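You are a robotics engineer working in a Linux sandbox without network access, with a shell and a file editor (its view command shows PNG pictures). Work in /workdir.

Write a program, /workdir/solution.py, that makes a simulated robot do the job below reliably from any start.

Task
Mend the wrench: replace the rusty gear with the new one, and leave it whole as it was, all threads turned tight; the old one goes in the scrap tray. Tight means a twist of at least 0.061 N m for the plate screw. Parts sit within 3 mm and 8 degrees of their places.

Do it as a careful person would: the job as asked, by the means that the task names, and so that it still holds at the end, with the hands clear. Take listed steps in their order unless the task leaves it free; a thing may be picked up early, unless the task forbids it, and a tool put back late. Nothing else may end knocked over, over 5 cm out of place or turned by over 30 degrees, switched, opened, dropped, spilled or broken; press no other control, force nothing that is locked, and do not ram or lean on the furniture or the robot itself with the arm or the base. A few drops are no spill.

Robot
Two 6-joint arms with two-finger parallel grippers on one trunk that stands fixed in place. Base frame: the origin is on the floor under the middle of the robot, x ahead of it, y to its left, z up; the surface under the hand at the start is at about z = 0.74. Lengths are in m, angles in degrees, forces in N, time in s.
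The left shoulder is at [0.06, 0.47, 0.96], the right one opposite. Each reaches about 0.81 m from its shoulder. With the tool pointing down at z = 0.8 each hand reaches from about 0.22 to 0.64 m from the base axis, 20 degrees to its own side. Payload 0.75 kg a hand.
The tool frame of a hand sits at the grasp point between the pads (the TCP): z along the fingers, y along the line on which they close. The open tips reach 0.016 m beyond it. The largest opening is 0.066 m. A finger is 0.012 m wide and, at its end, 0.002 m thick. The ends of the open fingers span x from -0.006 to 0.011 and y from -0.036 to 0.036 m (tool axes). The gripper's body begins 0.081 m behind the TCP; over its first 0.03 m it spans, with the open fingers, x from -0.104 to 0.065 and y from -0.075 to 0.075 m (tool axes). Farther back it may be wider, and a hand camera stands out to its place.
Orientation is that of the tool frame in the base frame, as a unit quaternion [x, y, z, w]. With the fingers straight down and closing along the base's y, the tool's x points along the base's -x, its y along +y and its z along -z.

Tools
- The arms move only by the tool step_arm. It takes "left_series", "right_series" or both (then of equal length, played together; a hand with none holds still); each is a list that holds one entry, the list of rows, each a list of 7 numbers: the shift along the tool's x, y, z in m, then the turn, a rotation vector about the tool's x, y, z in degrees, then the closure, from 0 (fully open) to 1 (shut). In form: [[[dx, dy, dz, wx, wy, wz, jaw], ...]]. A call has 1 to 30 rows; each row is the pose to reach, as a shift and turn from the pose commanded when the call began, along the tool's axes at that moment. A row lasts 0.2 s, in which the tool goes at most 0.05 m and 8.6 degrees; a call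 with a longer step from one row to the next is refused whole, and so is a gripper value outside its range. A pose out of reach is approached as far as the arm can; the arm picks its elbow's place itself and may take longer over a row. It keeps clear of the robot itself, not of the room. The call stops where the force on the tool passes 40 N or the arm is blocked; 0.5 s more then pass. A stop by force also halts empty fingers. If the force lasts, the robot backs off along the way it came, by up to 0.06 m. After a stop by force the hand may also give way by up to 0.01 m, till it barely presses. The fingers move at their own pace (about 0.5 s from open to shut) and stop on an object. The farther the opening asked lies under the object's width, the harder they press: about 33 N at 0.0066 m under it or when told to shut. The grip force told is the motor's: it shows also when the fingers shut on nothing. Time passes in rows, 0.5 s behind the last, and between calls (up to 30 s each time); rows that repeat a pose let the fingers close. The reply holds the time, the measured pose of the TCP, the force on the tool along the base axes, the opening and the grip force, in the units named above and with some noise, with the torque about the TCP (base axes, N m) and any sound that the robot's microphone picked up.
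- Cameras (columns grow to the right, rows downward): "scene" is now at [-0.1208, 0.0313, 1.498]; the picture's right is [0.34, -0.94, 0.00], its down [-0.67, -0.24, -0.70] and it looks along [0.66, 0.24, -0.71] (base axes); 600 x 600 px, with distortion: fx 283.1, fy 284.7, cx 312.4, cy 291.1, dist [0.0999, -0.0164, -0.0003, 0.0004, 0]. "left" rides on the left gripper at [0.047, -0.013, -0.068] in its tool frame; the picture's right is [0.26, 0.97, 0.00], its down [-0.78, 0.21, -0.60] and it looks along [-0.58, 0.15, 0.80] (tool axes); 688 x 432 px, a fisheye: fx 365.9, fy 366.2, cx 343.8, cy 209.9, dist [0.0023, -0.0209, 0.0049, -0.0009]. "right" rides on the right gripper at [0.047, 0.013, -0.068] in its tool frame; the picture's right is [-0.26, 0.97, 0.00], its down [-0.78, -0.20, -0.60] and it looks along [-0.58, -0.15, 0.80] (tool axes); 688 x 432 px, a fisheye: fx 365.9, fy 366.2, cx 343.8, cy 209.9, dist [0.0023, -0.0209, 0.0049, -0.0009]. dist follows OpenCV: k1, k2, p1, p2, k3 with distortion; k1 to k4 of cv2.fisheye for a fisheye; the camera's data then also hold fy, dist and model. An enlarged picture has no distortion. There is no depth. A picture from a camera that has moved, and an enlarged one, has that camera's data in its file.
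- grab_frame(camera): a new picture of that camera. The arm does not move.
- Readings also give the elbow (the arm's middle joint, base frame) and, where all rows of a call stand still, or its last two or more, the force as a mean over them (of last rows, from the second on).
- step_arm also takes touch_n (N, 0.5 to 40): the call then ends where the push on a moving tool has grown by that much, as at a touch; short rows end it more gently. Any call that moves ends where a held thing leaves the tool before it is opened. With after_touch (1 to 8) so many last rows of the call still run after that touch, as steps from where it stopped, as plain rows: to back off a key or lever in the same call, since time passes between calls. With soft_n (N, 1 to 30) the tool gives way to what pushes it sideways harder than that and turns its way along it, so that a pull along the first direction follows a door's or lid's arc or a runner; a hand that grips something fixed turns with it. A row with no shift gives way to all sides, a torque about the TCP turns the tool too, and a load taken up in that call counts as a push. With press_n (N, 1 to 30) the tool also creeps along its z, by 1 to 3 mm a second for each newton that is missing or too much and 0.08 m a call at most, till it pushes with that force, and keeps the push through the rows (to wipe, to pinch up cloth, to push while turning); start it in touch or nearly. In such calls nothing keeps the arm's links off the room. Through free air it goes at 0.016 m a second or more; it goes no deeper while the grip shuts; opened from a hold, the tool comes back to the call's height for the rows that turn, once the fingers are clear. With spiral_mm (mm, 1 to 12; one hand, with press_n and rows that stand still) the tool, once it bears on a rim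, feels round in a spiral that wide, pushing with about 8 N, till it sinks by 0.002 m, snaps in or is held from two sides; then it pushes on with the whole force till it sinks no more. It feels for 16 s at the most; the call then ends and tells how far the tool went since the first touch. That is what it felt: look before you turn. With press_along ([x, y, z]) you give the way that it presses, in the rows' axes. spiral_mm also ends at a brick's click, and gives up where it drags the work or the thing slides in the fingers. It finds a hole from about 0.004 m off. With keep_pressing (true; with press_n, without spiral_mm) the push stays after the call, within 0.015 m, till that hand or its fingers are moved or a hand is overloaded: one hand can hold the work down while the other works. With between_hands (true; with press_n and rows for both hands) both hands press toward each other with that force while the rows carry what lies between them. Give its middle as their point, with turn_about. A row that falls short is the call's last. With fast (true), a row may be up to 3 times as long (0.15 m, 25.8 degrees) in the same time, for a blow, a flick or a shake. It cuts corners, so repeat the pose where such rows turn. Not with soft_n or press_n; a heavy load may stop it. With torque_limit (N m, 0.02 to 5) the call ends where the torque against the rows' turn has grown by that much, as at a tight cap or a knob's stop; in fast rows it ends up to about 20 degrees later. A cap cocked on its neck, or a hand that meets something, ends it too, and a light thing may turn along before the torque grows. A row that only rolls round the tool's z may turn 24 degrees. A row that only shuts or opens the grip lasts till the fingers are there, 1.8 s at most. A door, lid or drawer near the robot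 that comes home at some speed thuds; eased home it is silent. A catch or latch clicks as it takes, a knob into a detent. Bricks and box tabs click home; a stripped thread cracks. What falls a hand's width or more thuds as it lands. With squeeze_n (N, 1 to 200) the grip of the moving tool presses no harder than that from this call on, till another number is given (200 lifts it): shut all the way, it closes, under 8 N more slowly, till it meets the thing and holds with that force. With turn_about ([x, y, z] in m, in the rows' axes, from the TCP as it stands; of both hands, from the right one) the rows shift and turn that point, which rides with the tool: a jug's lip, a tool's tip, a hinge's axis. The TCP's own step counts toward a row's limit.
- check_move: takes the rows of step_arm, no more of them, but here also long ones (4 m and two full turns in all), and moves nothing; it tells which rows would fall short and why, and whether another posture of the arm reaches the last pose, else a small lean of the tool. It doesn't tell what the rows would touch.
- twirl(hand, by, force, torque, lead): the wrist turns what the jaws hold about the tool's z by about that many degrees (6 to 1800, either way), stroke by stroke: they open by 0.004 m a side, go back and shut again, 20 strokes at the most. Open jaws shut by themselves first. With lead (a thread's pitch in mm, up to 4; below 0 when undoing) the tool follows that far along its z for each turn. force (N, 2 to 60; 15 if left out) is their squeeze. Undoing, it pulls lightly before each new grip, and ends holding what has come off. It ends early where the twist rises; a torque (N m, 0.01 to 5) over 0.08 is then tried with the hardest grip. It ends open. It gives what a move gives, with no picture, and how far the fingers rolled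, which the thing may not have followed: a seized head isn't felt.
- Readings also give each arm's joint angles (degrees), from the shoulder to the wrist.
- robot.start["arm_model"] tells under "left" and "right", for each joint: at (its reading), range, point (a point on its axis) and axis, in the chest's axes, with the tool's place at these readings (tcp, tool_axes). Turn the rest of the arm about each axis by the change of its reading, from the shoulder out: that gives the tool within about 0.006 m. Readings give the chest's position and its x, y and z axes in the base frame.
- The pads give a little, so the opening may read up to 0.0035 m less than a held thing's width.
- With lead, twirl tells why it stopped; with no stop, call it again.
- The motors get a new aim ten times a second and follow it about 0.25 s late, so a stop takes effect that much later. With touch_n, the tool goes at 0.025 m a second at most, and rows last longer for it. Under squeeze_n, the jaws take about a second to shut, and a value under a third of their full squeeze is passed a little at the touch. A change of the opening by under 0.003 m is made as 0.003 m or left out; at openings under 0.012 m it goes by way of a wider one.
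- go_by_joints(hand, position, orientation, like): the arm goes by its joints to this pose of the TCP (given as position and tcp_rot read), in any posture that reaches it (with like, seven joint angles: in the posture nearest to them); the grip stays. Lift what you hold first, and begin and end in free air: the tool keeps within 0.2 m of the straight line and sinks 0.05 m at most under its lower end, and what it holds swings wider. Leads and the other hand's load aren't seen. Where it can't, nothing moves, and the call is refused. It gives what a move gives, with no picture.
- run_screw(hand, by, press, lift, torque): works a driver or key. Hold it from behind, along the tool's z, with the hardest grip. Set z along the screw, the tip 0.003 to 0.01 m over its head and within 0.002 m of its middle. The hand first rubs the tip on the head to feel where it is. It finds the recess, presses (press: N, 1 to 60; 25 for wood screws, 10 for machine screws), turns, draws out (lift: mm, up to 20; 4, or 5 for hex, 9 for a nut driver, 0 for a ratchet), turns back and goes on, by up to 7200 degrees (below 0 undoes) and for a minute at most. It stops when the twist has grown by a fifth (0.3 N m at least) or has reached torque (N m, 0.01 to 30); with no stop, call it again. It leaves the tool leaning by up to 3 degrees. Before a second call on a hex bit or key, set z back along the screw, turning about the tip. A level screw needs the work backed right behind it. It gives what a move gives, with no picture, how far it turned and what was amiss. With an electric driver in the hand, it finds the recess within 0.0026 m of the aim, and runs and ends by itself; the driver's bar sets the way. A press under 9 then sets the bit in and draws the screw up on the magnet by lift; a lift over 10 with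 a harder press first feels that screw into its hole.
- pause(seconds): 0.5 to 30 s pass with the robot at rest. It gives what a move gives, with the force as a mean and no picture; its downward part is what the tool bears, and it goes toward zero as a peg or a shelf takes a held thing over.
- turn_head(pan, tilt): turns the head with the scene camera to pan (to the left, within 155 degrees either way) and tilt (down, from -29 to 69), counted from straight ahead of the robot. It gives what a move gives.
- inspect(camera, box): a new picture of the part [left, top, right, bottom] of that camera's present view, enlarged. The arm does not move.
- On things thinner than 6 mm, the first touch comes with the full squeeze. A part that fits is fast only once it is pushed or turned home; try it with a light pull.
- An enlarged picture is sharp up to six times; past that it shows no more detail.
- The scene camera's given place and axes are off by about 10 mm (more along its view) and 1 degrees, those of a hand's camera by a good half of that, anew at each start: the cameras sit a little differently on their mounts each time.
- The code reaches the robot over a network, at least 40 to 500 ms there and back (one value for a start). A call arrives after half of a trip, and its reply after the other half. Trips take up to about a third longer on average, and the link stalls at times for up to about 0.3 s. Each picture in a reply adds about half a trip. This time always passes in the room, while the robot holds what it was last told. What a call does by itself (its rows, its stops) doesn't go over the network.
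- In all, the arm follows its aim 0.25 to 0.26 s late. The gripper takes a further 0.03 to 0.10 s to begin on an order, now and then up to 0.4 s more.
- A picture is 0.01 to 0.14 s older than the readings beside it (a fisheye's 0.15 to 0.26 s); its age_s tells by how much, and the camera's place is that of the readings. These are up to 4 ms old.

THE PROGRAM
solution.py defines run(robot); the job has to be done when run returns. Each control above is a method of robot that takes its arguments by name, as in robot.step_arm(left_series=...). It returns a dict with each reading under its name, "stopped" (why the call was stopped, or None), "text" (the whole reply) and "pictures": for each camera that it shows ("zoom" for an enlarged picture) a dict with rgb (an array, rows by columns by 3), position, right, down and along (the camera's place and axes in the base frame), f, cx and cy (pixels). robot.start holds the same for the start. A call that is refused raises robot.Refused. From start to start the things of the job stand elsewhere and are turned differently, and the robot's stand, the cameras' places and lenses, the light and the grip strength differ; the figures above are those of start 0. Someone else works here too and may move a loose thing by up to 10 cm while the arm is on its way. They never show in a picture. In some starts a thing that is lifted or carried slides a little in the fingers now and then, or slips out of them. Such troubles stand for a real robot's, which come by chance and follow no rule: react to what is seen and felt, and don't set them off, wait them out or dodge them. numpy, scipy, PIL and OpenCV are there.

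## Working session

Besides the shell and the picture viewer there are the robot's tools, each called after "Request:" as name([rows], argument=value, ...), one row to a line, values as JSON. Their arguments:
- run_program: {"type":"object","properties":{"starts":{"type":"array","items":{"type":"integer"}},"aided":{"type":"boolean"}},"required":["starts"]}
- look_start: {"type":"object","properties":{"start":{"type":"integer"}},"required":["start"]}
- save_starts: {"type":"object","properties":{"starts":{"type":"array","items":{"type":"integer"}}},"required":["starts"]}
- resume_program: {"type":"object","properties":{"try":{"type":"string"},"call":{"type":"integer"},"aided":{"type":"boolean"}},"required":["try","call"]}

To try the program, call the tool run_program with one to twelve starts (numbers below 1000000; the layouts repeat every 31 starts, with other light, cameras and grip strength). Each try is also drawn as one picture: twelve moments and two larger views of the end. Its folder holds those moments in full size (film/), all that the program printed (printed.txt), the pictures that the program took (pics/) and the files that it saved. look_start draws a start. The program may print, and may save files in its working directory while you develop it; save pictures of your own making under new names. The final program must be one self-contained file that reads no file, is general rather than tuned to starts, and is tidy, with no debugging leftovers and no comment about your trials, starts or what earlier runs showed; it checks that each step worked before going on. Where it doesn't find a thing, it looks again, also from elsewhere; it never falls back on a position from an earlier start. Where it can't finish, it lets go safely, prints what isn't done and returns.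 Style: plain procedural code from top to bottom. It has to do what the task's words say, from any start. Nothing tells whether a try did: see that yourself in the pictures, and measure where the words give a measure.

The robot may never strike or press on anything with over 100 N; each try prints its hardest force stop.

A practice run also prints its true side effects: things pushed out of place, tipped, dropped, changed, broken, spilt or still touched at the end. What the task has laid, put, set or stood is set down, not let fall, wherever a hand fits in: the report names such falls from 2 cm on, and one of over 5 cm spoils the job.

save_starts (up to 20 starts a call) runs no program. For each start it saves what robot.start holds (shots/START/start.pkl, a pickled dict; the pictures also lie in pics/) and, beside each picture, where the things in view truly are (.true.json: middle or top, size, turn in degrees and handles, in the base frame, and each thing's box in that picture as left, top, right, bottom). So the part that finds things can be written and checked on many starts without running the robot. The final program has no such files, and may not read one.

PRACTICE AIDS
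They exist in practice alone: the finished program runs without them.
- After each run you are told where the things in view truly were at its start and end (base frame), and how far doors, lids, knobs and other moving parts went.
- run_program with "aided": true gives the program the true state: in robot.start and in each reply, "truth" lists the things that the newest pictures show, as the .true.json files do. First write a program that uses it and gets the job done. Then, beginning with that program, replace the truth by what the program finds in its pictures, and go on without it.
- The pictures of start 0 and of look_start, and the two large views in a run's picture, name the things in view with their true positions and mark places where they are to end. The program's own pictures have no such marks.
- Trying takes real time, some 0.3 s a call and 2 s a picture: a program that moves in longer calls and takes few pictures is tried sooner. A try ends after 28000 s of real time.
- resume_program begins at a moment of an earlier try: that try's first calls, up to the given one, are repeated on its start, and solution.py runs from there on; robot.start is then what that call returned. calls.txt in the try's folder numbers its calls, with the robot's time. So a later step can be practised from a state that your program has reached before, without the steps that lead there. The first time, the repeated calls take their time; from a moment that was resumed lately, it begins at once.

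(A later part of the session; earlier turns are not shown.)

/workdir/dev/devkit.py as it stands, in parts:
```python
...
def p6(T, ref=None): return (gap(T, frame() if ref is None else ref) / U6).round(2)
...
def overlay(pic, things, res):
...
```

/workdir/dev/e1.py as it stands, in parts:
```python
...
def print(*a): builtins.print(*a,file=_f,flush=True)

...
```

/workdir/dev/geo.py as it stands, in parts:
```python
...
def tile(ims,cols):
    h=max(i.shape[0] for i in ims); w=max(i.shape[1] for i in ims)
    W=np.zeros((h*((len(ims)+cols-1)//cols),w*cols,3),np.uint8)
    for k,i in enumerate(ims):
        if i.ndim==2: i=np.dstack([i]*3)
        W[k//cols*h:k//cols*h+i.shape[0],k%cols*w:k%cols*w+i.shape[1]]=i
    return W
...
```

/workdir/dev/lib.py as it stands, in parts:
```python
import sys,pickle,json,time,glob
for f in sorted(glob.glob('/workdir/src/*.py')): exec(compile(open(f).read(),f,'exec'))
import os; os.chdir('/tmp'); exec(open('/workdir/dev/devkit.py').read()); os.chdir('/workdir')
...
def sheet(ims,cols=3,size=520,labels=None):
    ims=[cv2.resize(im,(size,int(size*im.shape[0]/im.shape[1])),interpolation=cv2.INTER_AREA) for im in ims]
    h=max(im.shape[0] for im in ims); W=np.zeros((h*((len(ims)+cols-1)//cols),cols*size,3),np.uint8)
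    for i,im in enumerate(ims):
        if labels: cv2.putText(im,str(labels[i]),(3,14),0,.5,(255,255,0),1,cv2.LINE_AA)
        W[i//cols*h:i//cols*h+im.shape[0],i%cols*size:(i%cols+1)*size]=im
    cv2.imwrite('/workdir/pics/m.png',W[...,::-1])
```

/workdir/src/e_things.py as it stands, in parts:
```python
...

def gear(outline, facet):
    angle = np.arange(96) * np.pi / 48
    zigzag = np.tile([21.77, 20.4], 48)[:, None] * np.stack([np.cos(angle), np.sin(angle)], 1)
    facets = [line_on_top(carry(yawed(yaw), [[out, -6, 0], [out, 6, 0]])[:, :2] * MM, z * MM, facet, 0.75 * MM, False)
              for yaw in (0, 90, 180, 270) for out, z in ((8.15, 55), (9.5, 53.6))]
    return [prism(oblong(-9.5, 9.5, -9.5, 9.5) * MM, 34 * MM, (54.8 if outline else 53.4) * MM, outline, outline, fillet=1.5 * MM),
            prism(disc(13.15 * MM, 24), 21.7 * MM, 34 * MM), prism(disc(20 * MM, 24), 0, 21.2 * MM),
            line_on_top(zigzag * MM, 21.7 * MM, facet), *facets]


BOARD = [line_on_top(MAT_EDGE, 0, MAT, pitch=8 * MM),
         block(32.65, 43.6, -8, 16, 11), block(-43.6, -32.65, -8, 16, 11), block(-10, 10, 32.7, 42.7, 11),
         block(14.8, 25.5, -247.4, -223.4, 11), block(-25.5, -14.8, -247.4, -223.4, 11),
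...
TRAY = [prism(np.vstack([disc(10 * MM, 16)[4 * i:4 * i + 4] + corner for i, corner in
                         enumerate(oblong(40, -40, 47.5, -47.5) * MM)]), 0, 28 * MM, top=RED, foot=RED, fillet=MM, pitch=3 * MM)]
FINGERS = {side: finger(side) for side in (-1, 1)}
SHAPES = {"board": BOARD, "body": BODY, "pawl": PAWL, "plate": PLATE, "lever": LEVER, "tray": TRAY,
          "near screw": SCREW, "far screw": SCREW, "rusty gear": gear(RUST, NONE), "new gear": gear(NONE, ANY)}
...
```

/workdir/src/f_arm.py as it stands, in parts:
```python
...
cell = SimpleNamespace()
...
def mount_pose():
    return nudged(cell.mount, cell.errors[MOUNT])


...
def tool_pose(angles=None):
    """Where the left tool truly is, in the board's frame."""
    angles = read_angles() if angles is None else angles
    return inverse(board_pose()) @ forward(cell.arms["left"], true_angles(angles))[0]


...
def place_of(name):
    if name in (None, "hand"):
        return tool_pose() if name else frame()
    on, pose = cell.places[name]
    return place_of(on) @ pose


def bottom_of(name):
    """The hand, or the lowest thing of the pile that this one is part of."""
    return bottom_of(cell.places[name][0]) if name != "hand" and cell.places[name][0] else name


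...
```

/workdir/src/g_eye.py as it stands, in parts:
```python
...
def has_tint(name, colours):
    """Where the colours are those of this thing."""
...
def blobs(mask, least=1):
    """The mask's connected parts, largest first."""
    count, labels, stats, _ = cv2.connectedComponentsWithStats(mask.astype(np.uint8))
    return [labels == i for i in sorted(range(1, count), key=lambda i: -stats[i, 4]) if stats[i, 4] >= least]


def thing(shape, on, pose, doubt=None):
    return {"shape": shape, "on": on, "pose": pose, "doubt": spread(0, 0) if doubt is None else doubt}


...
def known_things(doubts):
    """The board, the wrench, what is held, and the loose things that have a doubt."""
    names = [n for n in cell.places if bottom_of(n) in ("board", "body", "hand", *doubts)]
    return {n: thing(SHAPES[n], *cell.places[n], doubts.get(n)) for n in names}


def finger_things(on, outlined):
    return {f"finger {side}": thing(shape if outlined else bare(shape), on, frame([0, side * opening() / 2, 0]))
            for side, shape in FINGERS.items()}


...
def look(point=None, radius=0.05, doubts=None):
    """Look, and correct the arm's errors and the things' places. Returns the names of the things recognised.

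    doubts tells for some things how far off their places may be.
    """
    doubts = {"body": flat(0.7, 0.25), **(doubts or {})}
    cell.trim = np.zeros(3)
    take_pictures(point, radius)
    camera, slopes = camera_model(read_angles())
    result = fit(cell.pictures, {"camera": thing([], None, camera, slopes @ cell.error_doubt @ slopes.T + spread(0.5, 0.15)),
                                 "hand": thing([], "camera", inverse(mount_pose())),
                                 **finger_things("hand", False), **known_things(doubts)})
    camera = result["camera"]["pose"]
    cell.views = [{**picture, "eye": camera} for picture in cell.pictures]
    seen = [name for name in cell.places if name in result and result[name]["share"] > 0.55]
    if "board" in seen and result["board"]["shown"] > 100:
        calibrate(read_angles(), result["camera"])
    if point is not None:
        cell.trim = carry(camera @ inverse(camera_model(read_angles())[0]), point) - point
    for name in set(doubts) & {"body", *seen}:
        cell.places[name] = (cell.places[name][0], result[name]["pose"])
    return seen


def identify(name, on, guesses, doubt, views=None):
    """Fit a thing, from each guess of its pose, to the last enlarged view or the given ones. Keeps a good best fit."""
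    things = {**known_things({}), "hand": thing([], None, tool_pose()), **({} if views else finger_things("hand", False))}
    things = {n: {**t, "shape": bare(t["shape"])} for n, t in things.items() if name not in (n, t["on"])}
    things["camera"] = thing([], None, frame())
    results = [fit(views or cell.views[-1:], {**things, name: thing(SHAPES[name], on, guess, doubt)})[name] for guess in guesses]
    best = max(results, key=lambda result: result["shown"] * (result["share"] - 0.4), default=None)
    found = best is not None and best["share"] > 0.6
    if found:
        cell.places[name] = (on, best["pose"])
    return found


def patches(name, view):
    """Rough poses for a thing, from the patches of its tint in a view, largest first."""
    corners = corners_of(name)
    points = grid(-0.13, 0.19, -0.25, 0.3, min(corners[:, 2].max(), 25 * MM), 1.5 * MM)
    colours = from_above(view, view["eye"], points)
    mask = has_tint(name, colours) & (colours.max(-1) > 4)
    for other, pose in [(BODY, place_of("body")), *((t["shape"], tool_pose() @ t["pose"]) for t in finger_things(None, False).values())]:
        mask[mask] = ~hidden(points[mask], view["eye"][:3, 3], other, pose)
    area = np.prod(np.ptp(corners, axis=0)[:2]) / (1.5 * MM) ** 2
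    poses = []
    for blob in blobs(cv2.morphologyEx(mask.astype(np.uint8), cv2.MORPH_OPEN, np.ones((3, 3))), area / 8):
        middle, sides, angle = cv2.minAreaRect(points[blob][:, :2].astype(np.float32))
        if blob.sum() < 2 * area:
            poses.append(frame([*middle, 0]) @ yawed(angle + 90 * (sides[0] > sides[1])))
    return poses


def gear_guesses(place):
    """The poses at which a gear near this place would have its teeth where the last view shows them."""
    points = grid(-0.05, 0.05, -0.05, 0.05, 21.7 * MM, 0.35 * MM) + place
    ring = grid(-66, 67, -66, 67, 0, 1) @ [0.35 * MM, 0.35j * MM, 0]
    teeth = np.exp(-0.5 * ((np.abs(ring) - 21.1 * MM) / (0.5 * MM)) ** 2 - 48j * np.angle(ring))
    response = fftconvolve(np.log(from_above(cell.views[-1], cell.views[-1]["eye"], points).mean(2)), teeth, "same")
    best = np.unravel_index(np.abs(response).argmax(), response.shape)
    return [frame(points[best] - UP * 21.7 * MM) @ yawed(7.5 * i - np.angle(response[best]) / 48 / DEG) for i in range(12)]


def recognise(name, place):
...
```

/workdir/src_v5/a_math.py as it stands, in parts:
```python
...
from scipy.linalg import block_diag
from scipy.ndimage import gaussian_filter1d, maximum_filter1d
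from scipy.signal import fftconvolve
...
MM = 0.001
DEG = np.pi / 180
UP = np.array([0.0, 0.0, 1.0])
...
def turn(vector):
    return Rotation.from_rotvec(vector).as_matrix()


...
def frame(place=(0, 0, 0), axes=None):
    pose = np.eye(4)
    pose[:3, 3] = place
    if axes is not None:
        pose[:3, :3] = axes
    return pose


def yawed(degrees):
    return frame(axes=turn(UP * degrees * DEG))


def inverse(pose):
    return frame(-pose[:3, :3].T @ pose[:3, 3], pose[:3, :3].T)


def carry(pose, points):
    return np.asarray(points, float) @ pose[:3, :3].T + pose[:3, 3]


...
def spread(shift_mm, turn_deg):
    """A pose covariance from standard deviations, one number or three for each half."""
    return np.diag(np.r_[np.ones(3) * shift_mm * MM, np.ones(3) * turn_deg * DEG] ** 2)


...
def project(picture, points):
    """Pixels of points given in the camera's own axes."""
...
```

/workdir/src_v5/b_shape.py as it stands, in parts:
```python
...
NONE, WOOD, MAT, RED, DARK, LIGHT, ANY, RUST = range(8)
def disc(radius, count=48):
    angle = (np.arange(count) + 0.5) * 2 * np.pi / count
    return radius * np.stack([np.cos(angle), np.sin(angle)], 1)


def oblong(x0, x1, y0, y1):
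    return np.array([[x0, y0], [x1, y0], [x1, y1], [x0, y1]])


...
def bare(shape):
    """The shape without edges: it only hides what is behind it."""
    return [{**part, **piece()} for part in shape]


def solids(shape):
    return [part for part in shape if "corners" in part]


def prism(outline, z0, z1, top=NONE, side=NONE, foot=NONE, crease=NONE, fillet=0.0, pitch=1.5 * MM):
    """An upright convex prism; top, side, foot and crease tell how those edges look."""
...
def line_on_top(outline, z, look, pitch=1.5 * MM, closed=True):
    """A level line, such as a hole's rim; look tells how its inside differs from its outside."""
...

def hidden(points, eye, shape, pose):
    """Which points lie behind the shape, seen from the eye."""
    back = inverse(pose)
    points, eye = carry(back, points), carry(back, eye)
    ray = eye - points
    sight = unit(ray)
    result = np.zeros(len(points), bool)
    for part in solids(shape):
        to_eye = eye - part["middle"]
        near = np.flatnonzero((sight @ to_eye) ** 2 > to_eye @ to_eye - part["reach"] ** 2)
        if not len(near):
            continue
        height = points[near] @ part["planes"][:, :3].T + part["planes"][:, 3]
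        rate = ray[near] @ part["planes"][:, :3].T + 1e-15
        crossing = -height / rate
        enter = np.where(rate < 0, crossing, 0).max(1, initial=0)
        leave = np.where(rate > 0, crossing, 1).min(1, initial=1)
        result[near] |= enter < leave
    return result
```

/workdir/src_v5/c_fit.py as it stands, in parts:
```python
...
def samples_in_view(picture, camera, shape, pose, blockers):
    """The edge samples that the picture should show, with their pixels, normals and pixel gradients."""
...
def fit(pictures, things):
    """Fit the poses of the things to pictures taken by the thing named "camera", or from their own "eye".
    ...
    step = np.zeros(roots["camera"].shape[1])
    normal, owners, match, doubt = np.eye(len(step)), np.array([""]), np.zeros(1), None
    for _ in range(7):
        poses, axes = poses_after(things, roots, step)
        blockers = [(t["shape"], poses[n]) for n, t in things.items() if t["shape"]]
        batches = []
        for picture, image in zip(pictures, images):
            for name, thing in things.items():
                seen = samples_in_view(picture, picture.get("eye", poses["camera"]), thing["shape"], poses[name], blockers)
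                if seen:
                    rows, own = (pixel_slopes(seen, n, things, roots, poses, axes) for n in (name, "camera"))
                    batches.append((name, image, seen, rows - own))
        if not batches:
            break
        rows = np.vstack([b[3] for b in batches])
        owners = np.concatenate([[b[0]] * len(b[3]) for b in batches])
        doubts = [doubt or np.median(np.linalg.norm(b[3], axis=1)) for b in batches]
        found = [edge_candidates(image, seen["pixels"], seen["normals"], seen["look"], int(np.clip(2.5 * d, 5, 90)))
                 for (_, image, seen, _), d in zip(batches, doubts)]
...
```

```bash
cd /workdir && cat > dev/dv.py <<'E'
exec(open('/workdir/dev/lib.py').read())
ims=[];L=[]
for f in sorted(sum([glob.glob(f'runs/{a}') for a in sys.argv[3:]],[])):
    d=pickle.load(open(f,'rb'))
    for v in d['views']: ims.append((255*(v[-1]['rgb']/255.)**.8).astype(np.uint8)); L.append(f[5:-4])
sheet(ims,int(sys.argv[1]),int(sys.argv[2]),L)
E
python3 dev/dv.py 8 240 '031*/drop_*.pkl'
```

```text
(no output)
```

View /workdir/pics/m.png

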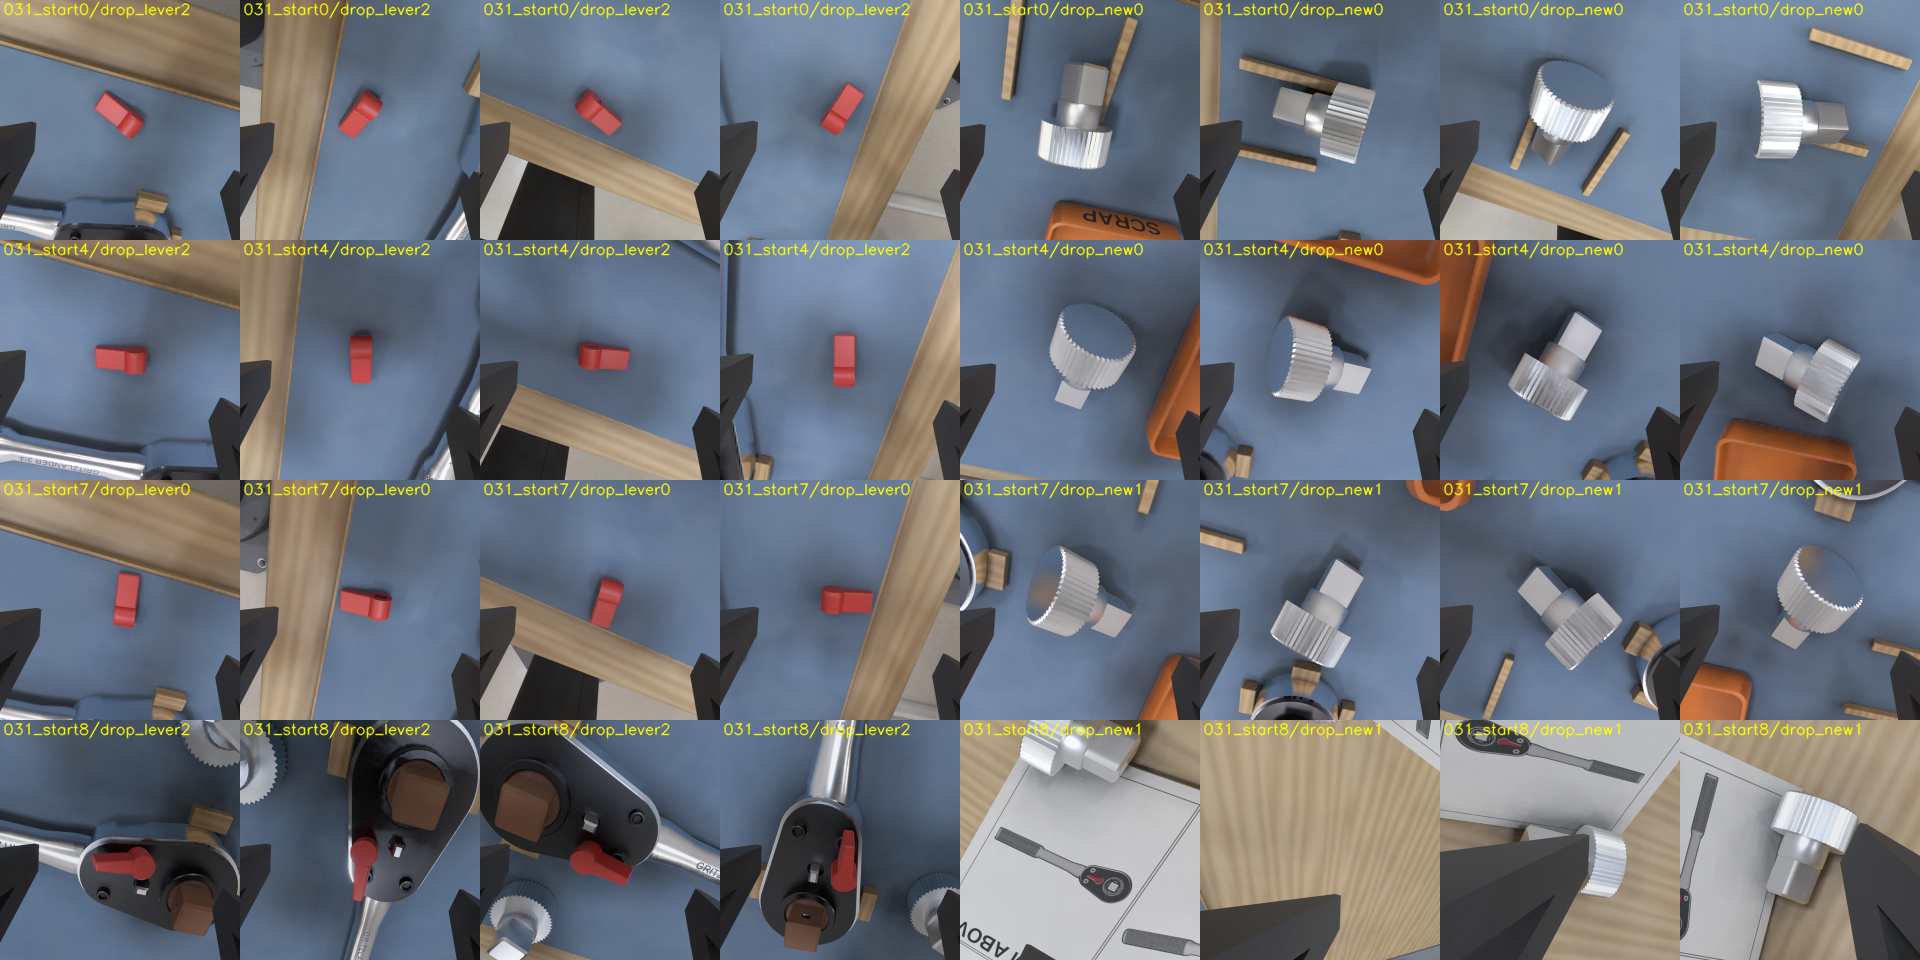

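```bash
cd /workdir && cat > dev/t54.py <<'E'
exec(open('/workdir/dev/lib.py').read())
ims=[]
for f in ('031_start0/drop_lever2','031_start4/drop_lever2','031_start7/drop_lever0'):
    d=pickle.load(open(f'runs/{f}.pkl','rb'))
    for v in d['views']:
        im=v[-1]['rgb']; m=has_tint('lever',im.astype(float)+3); y,x=np.median(np.argwhere(blobs(m)[0]),0).astype(int)
        ims.append(cv2.resize(im[y-95:y+95,x-95:x+95],None,fx=2,fy=2,interpolation=cv2.INTER_CUBIC))
sheet(ims,4,380)
a=d['cell']['arms']['left']; print(a['range']/DEG, a['point'], a['tool'])
E
python3 dev/t54.py
```

```text
[[-175.  175.]
 [-104.   70.]
 [   2.  178.]
 [-175.  175.]
 [-105.  126.]
 [-175.  175.]] [[0.06 0.47 0.91]
 [0.06 0.47 0.96]
 [0.15 0.43 1.25]
 [0.32 0.33 1.25]
 [0.41 0.29 1.24]
 [0.41 0.29 1.14]] [[-1.    0.   -0.02  0.41]
 [ 0.    1.    0.01  0.29]
 [ 0.02  0.01 -1.    1.04]
 [ 0.    0.    0.    1.  ]]
```

View /workdir/pics/m.png

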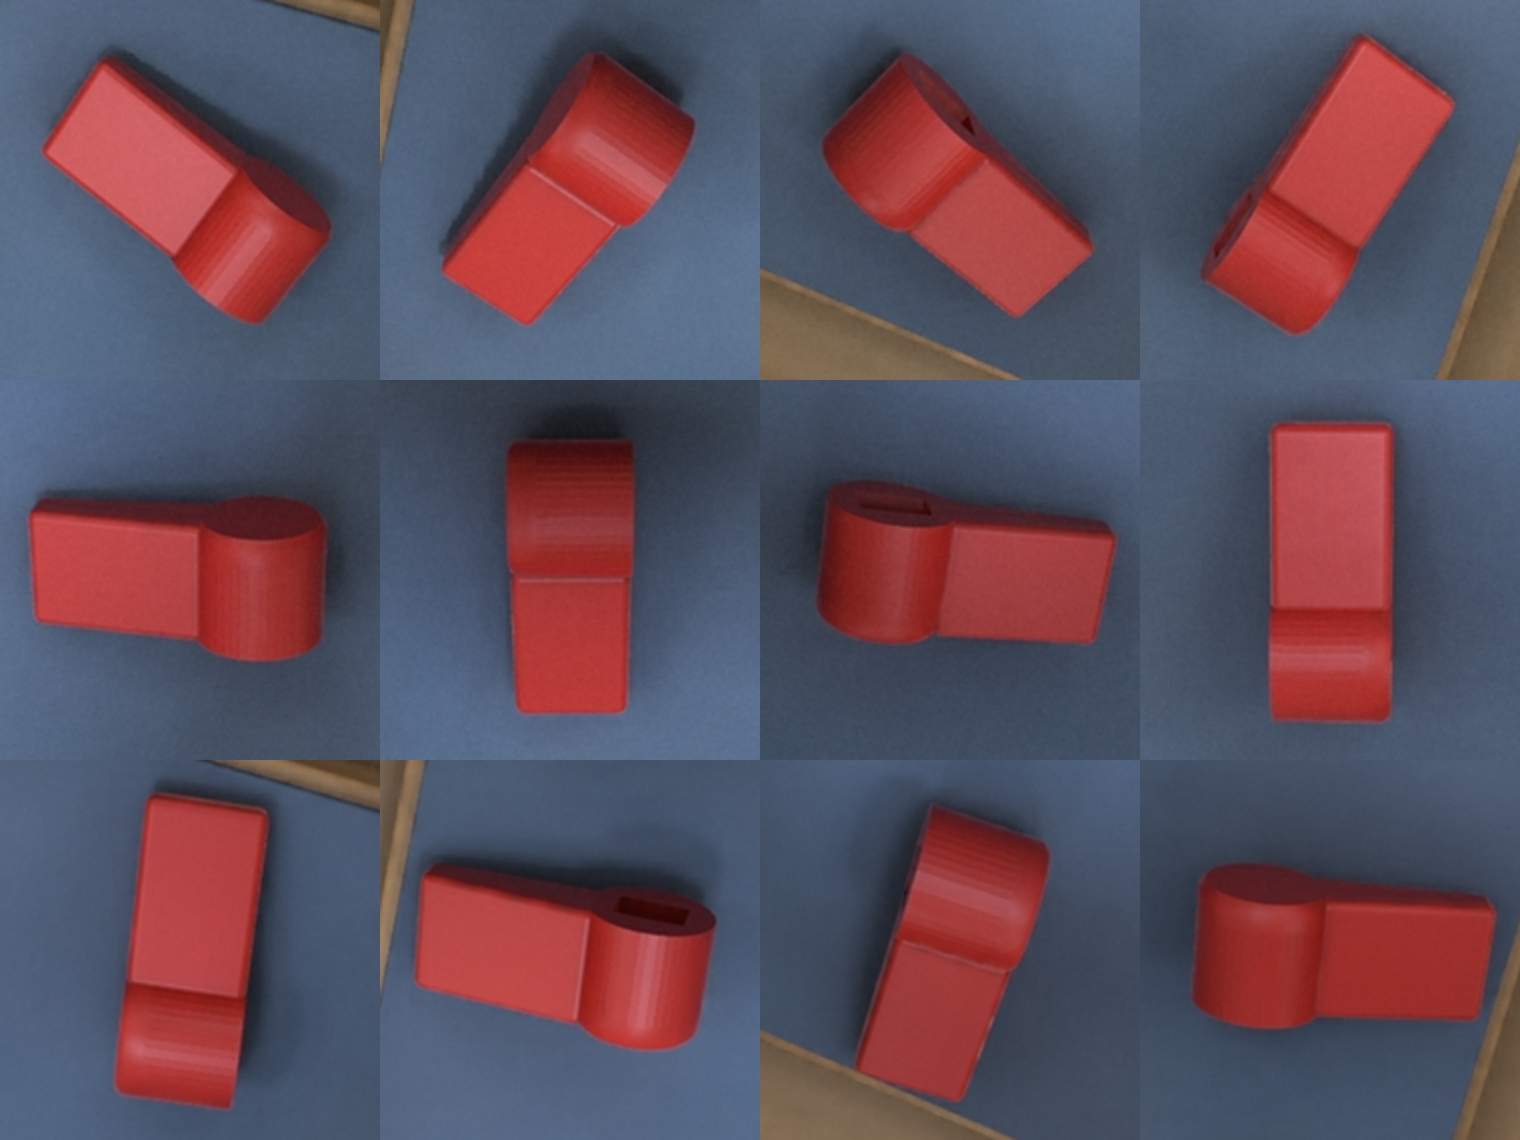

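```bash
cd /workdir && cat > dev/ed.py <<'E'
def sub(path, a, b):
    s=open(path).read(); assert s.count(a)==1, (path, a, s.count(a)); open(path,'w').write(s.replace(a,b))
def between(path, a, b, new):
    s=open(path).read(); i=s.index(a); j=s.index(b,i) if b else len(s); open(path,'w').write(s[:i]+new+s[j:])
A,B,C,D,E,F,G,H,I=['/workdir/src/'+n+'.py' for n in 'a_math b_shape c_fit d_kin e_things f_arm g_eye h_job i_run'.split()]
E
python3 - <<'X'
exec(open('dev/ed.py').read())
sub(C,'''                seen = samples_in_view(picture, picture.get("eye", poses["camera"]), thing["shape"], poses[name], blockers)
''','''                seen = samples_in_view(picture, picture.get("eye", poses["camera"]), thing["shape"], poses[name],
                                       blockers + picture.get("fingers", []))
''')
sub(B,'''def hidden(points''','''def inside(points, shape, pose):
    """Which points lie in the shape."""
    points = carry(inverse(pose), points)
    result = np.zeros(len(points), bool)
    for part in solids(shape):
        near = np.flatnonzero(np.linalg.norm(points - part["middle"], axis=1) < part["reach"])
        result[near] |= np.all(points[near] @ part["planes"][:, :3].T + part["planes"][:, 3] < 0, 1)
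    return result


def hidden(points''')
between(E,'def gear(','BOARD = ','''def gear(outline, facet):
    angle = np.arange(96) * np.pi / 48
    zigzag = np.tile([21.77, 20.4], 48)[:, None] * np.stack([np.cos(angle), np.sin(angle)], 1)
    facets = [line_on_top(carry(yawed(yaw), [[out, -6, 0], [out, 6, 0]])[:, :2] * MM, z * MM, facet, 0.75 * MM, False)
              for yaw in (0, 90, 180, 270) for out, z in ((8.15, 55), (9.5, 53.6))]
    return [prism(oblong(-9.5, 9.5, -9.5, 9.5) * MM, 34 * MM, (54.8 if outline else 53.4) * MM, outline, outline, fillet=1.5 * MM),
            prism(disc(13.15 * MM, 24), 21.7 * MM, 34 * MM, side=outline),
            prism(disc((21.7 if outline else 20) * MM), 0, 21.2 * MM, side=outline),
            line_on_top(zigzag * MM, 21.7 * MM, facet), *facets]


''')
sub(E,'''FINGERS = {side''','''FALLEN_GEAR = gear(ANY, NONE)
FINGERS = {side''')
sub(G,'''    return {n: thing(SHAPES[n], *cell.places[n], doubts.get(n)) for n in names}
''','''    return {n: thing(shape_of(n, place_of(n)), *cell.places[n], doubts.get(n)) for n in names}


def shape_of(name, pose):
    """The new gear's sides mirror the mat while it stands, and only show an outline once it has fallen over."""
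    return FALLEN_GEAR if name == "new gear" and pose[2, 2] < 0.7 else SHAPES[name]
''')
sub(G,'''    cell.views = [{**picture, "eye": camera} for picture in cell.pictures]
''','''    fingers = [(t["shape"], camera @ inverse(mount_pose()) @ t["pose"]) for t in finger_things(None, False).values()]
    cell.views = [{**picture, "eye": camera, "fingers": fingers} for picture in cell.pictures]
''')
between(G,'def identify','def patches','''def identify(name, on, guesses, doubt, views=None):
    """Fit a thing, from each guess of its pose, to the last enlarged view or the given ones. Keeps a good best fit."""
    things = {n: {**t, "shape": bare(t["shape"])} for n, t in known_things({}).items() if name not in (n, t["on"])}
    things.update(hand=thing([], None, tool_pose()), camera=thing([], None, frame()))
    results = [fit(views or cell.views[-1:], {**things, name: thing(shape_of(name, guess), on, guess, doubt)})[name] for guess in guesses]
    best = max(results, key=lambda result: result["shown"] * (result["share"] - 0.4), default=None)
    found = best is not None and best["share"] > 0.6
    if found:
        cell.places[name] = (on, best["pose"])
    return found


def silhouette(view, things):
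    """The pixels of an enlarged view that these shapes cover, at their poses."""
    mask = np.zeros(view["rgb"].shape[:2], np.uint8)
    for shape, pose in things:
        for part in solids(shape):
            corners = carry(inverse(view["eye"]) @ pose, part["corners"])
            corners[:, 2] = np.maximum(corners[:, 2], 5 * MM)
            cv2.fillConvexPoly(mask, cv2.convexHull(project(view, corners).astype(np.int32)), 1)
    return mask > 0


def tint_cloud(name, views, points):
    """For each point of a block, how far the views agree that it lies in the thing."""
    others = [(SHAPES[n], place_of(n)) for n in cell.places if bottom_of(n) != name]
    cloud = 0
    for view in views:
        votes = 2.0 * has_tint(name, cv2.GaussianBlur(view["rgb"], (0, 0), 1.5) + 3.0) - 1
        votes *= np.where(silhouette(view, others), 0.4, 1) * ~silhouette(view, view["fingers"])
        pixels = project(view, carry(inverse(view["eye"]), points))
        cloud = cloud + map_coordinates(votes.T, pixels.T, order=0) / len(views)
    cloud[np.any([points[:, 2] < -MM, *(inside(points + UP * MM, *other) for other in others if other[0] is not TRAY)], 0)] = -1
    return cloud


def tumbled_guesses(name, views, place):
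    """Poses, in any attitude, at which a thing near this place fills the patches of its tint in the views."""
    draw, count = np.random.default_rng(0), 240
    body = np.vstack([draw.dirichlet(np.full(len(part["corners"]), 1.5 / len(part["corners"])), 70) @ part["corners"]
                      for part in solids(SHAPES[name])])
    middle, size = body.mean(0), np.ptp(body, axis=0).max()
    pitch = (size + 70 * MM) / 90
    corner = np.r_[place[:2] - 45 * pitch, -3 * pitch]
    points = corner + np.indices((90, 90, 60)).reshape(3, -1).T * pitch
    cloud = tint_cloud(name, views, points).reshape(90, 90, 60)
    places = points[draw.choice(np.argsort(-gaussian_filter(cloud, 2).ravel())[:2000], count)]
    axes = turn(draw.normal(size=(count, 3)) * np.where(np.arange(count)[:, None] % 2, 2, [0.2, 0.2, 3]))
    for reach in np.geomspace(0.5, 0.03, 6):
        blurred, scores = gaussian_filter(cloud, reach * size / 6 / pitch), np.full(count, -np.inf)
        for _ in range(50):
            tried_places = places + draw.normal(size=(count, 3)) * reach * size / 6
            tried_axes = turn(draw.normal(size=(count, 3)) * reach) @ axes
            cells = ((body - middle) @ tried_axes.transpose(0, 2, 1) + tried_places[:, None] - corner) / pitch
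            tried = map_coordinates(blurred, cells.T, order=1, cval=-1).mean(0)
            better = tried > scores
            places[better], axes[better], scores[better] = tried_places[better], tried_axes[better], tried[better]
    guesses = []
    for i in np.argsort(-scores):
        pose = frame(places[i], axes[i]) @ frame(-middle)
        if all(np.abs(carry(pose, body) - carry(other, body)).max() > size / 8 for other in guesses):
            guesses.append(pose)
    return guesses[:24]


''')
sub(A,'from scipy.ndimage import gaussian_filter1d, maximum_filter1d','from scipy.ndimage import gaussian_filter, gaussian_filter1d, map_coordinates, maximum_filter1d')
X
cat > dev/t55.py <<'E'
exec(open('/workdir/dev/lib.py').read())
ims=[];L=[]
def draw(view,name):
    th={n:{**t,'shape':bare(t['shape'])} for n,t in known_things({}).items()}; th['camera']=thing([],None,view['eye'])
    th[name]=thing(shape_of(name,place_of(name)),*cell.places[name])
    return overlay(view,th,th)
for f in sorted(sum([glob.glob(f'runs/{a}') for a in sys.argv[3:]],[])):
    d=pickle.load(open(f,'rb')); vars(cell).update(d['cell']); name=d['name']
    views=[v[-1] for v in d['views']]
    for v in views: v['fingers']=[(t["shape"], v['eye'] @ inverse(mount_pose()) @ t["pose"]) for t in finger_things(None, False).values()]
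    place=np.mean([(v['eye']@inverse(mount_pose()))[:3,3] for v in views],0)+[.012,-.01,0]
    t0=time.time(); G=tumbled_guesses(name,views,place); print(f,'%.1fs'%(time.time()-t0),p6(G[0]))
    cell.places[name]=(None,G[0])
    identify(name,None,G,spread(1.5,4),views)
    ims+=[draw(v,name) for v in views]; L+=[f[5:-4]]*4
sheet(ims,int(sys.argv[1]),int(sys.argv[2]),L)
E
rm runs/031_start8/drop_new1.pkl; python3 dev/t55.py 8 250 '031*/drop_*.pkl' | cut -c1-200
```

```text
runs/031_start0/drop_lever2.pkl 1.3s [-99.51 -30.03  13.22  33.69 173.25  -5.32]
identify lever True 24 guesses 5.8s [11  4 20 15] [131.  77.  36.  34.] [-105.35  -28.78    7.27   24.44   88.74   -8.11] 89%/264
runs/031_start0/drop_new0.pkl 1.6s [-48.25 161.6    3.79  11.65  -8.33  99.65]
identify new gear False 24 guesses 9.4s [21 16 17 20] [-19. -23. -23. -26.] [-48.66 149.13  53.39 -12.02 168.96  25.36] 27%/147
runs/031_start4/drop_lever2.pkl 1.3s [ -82.38  -90.38   13.28   22.8  -176.41    0.94]
identify lever True 24 guesses 6.3s [ 5 11  9 22] [139. 136. 136.  58.] [-88.59 -92.8    7.51  -3.    92.45  18.85] 93%/261
runs/031_start4/drop_new0.pkl 1.7s [ 83.18 102.85   1.99   1.19 -12.94  -5.12]
identify new gear False 24 guesses 9.5s [18 20 23 21] [ -23.  -32.  -33. -187.] [ 77.   105.23  53.64 100.61 146.88  -5.81] 20%/114
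runs/031_start7/drop_lever0.pkl 1.2s [-95.08 -45.32  13.39 115.31 132.39  -4.19]
identify lever True 24 guesses 6.1s [ 5 15 17 22] [131. 122.  79.  70.] [-96.45 -39.27   7.4   69.53  64.95 -55.74] 90%/259
runs/031_start7/drop_new1.pkl 1.7s [  1.02  95.43   1.75   7.5  -13.29 102.22]
identify new gear False 24 guesses 10.1s [12 22 20 16] [-21. -21. -25. -27.] [ -1.56  86.99  54.01 131.05 119.36   0.74] 21%/109
runs/031_start8/drop_lever2.pkl 1.7s [-16.19 -34.34  36.43 -11.57  -4.56   8.49]
identify lever True 21 guesses 6.1s [0 2 4 3] [125. 124. 123. 118.] [-14.55 -35.34  33.69 -14.99  -5.98   5.69] 81%/298
```

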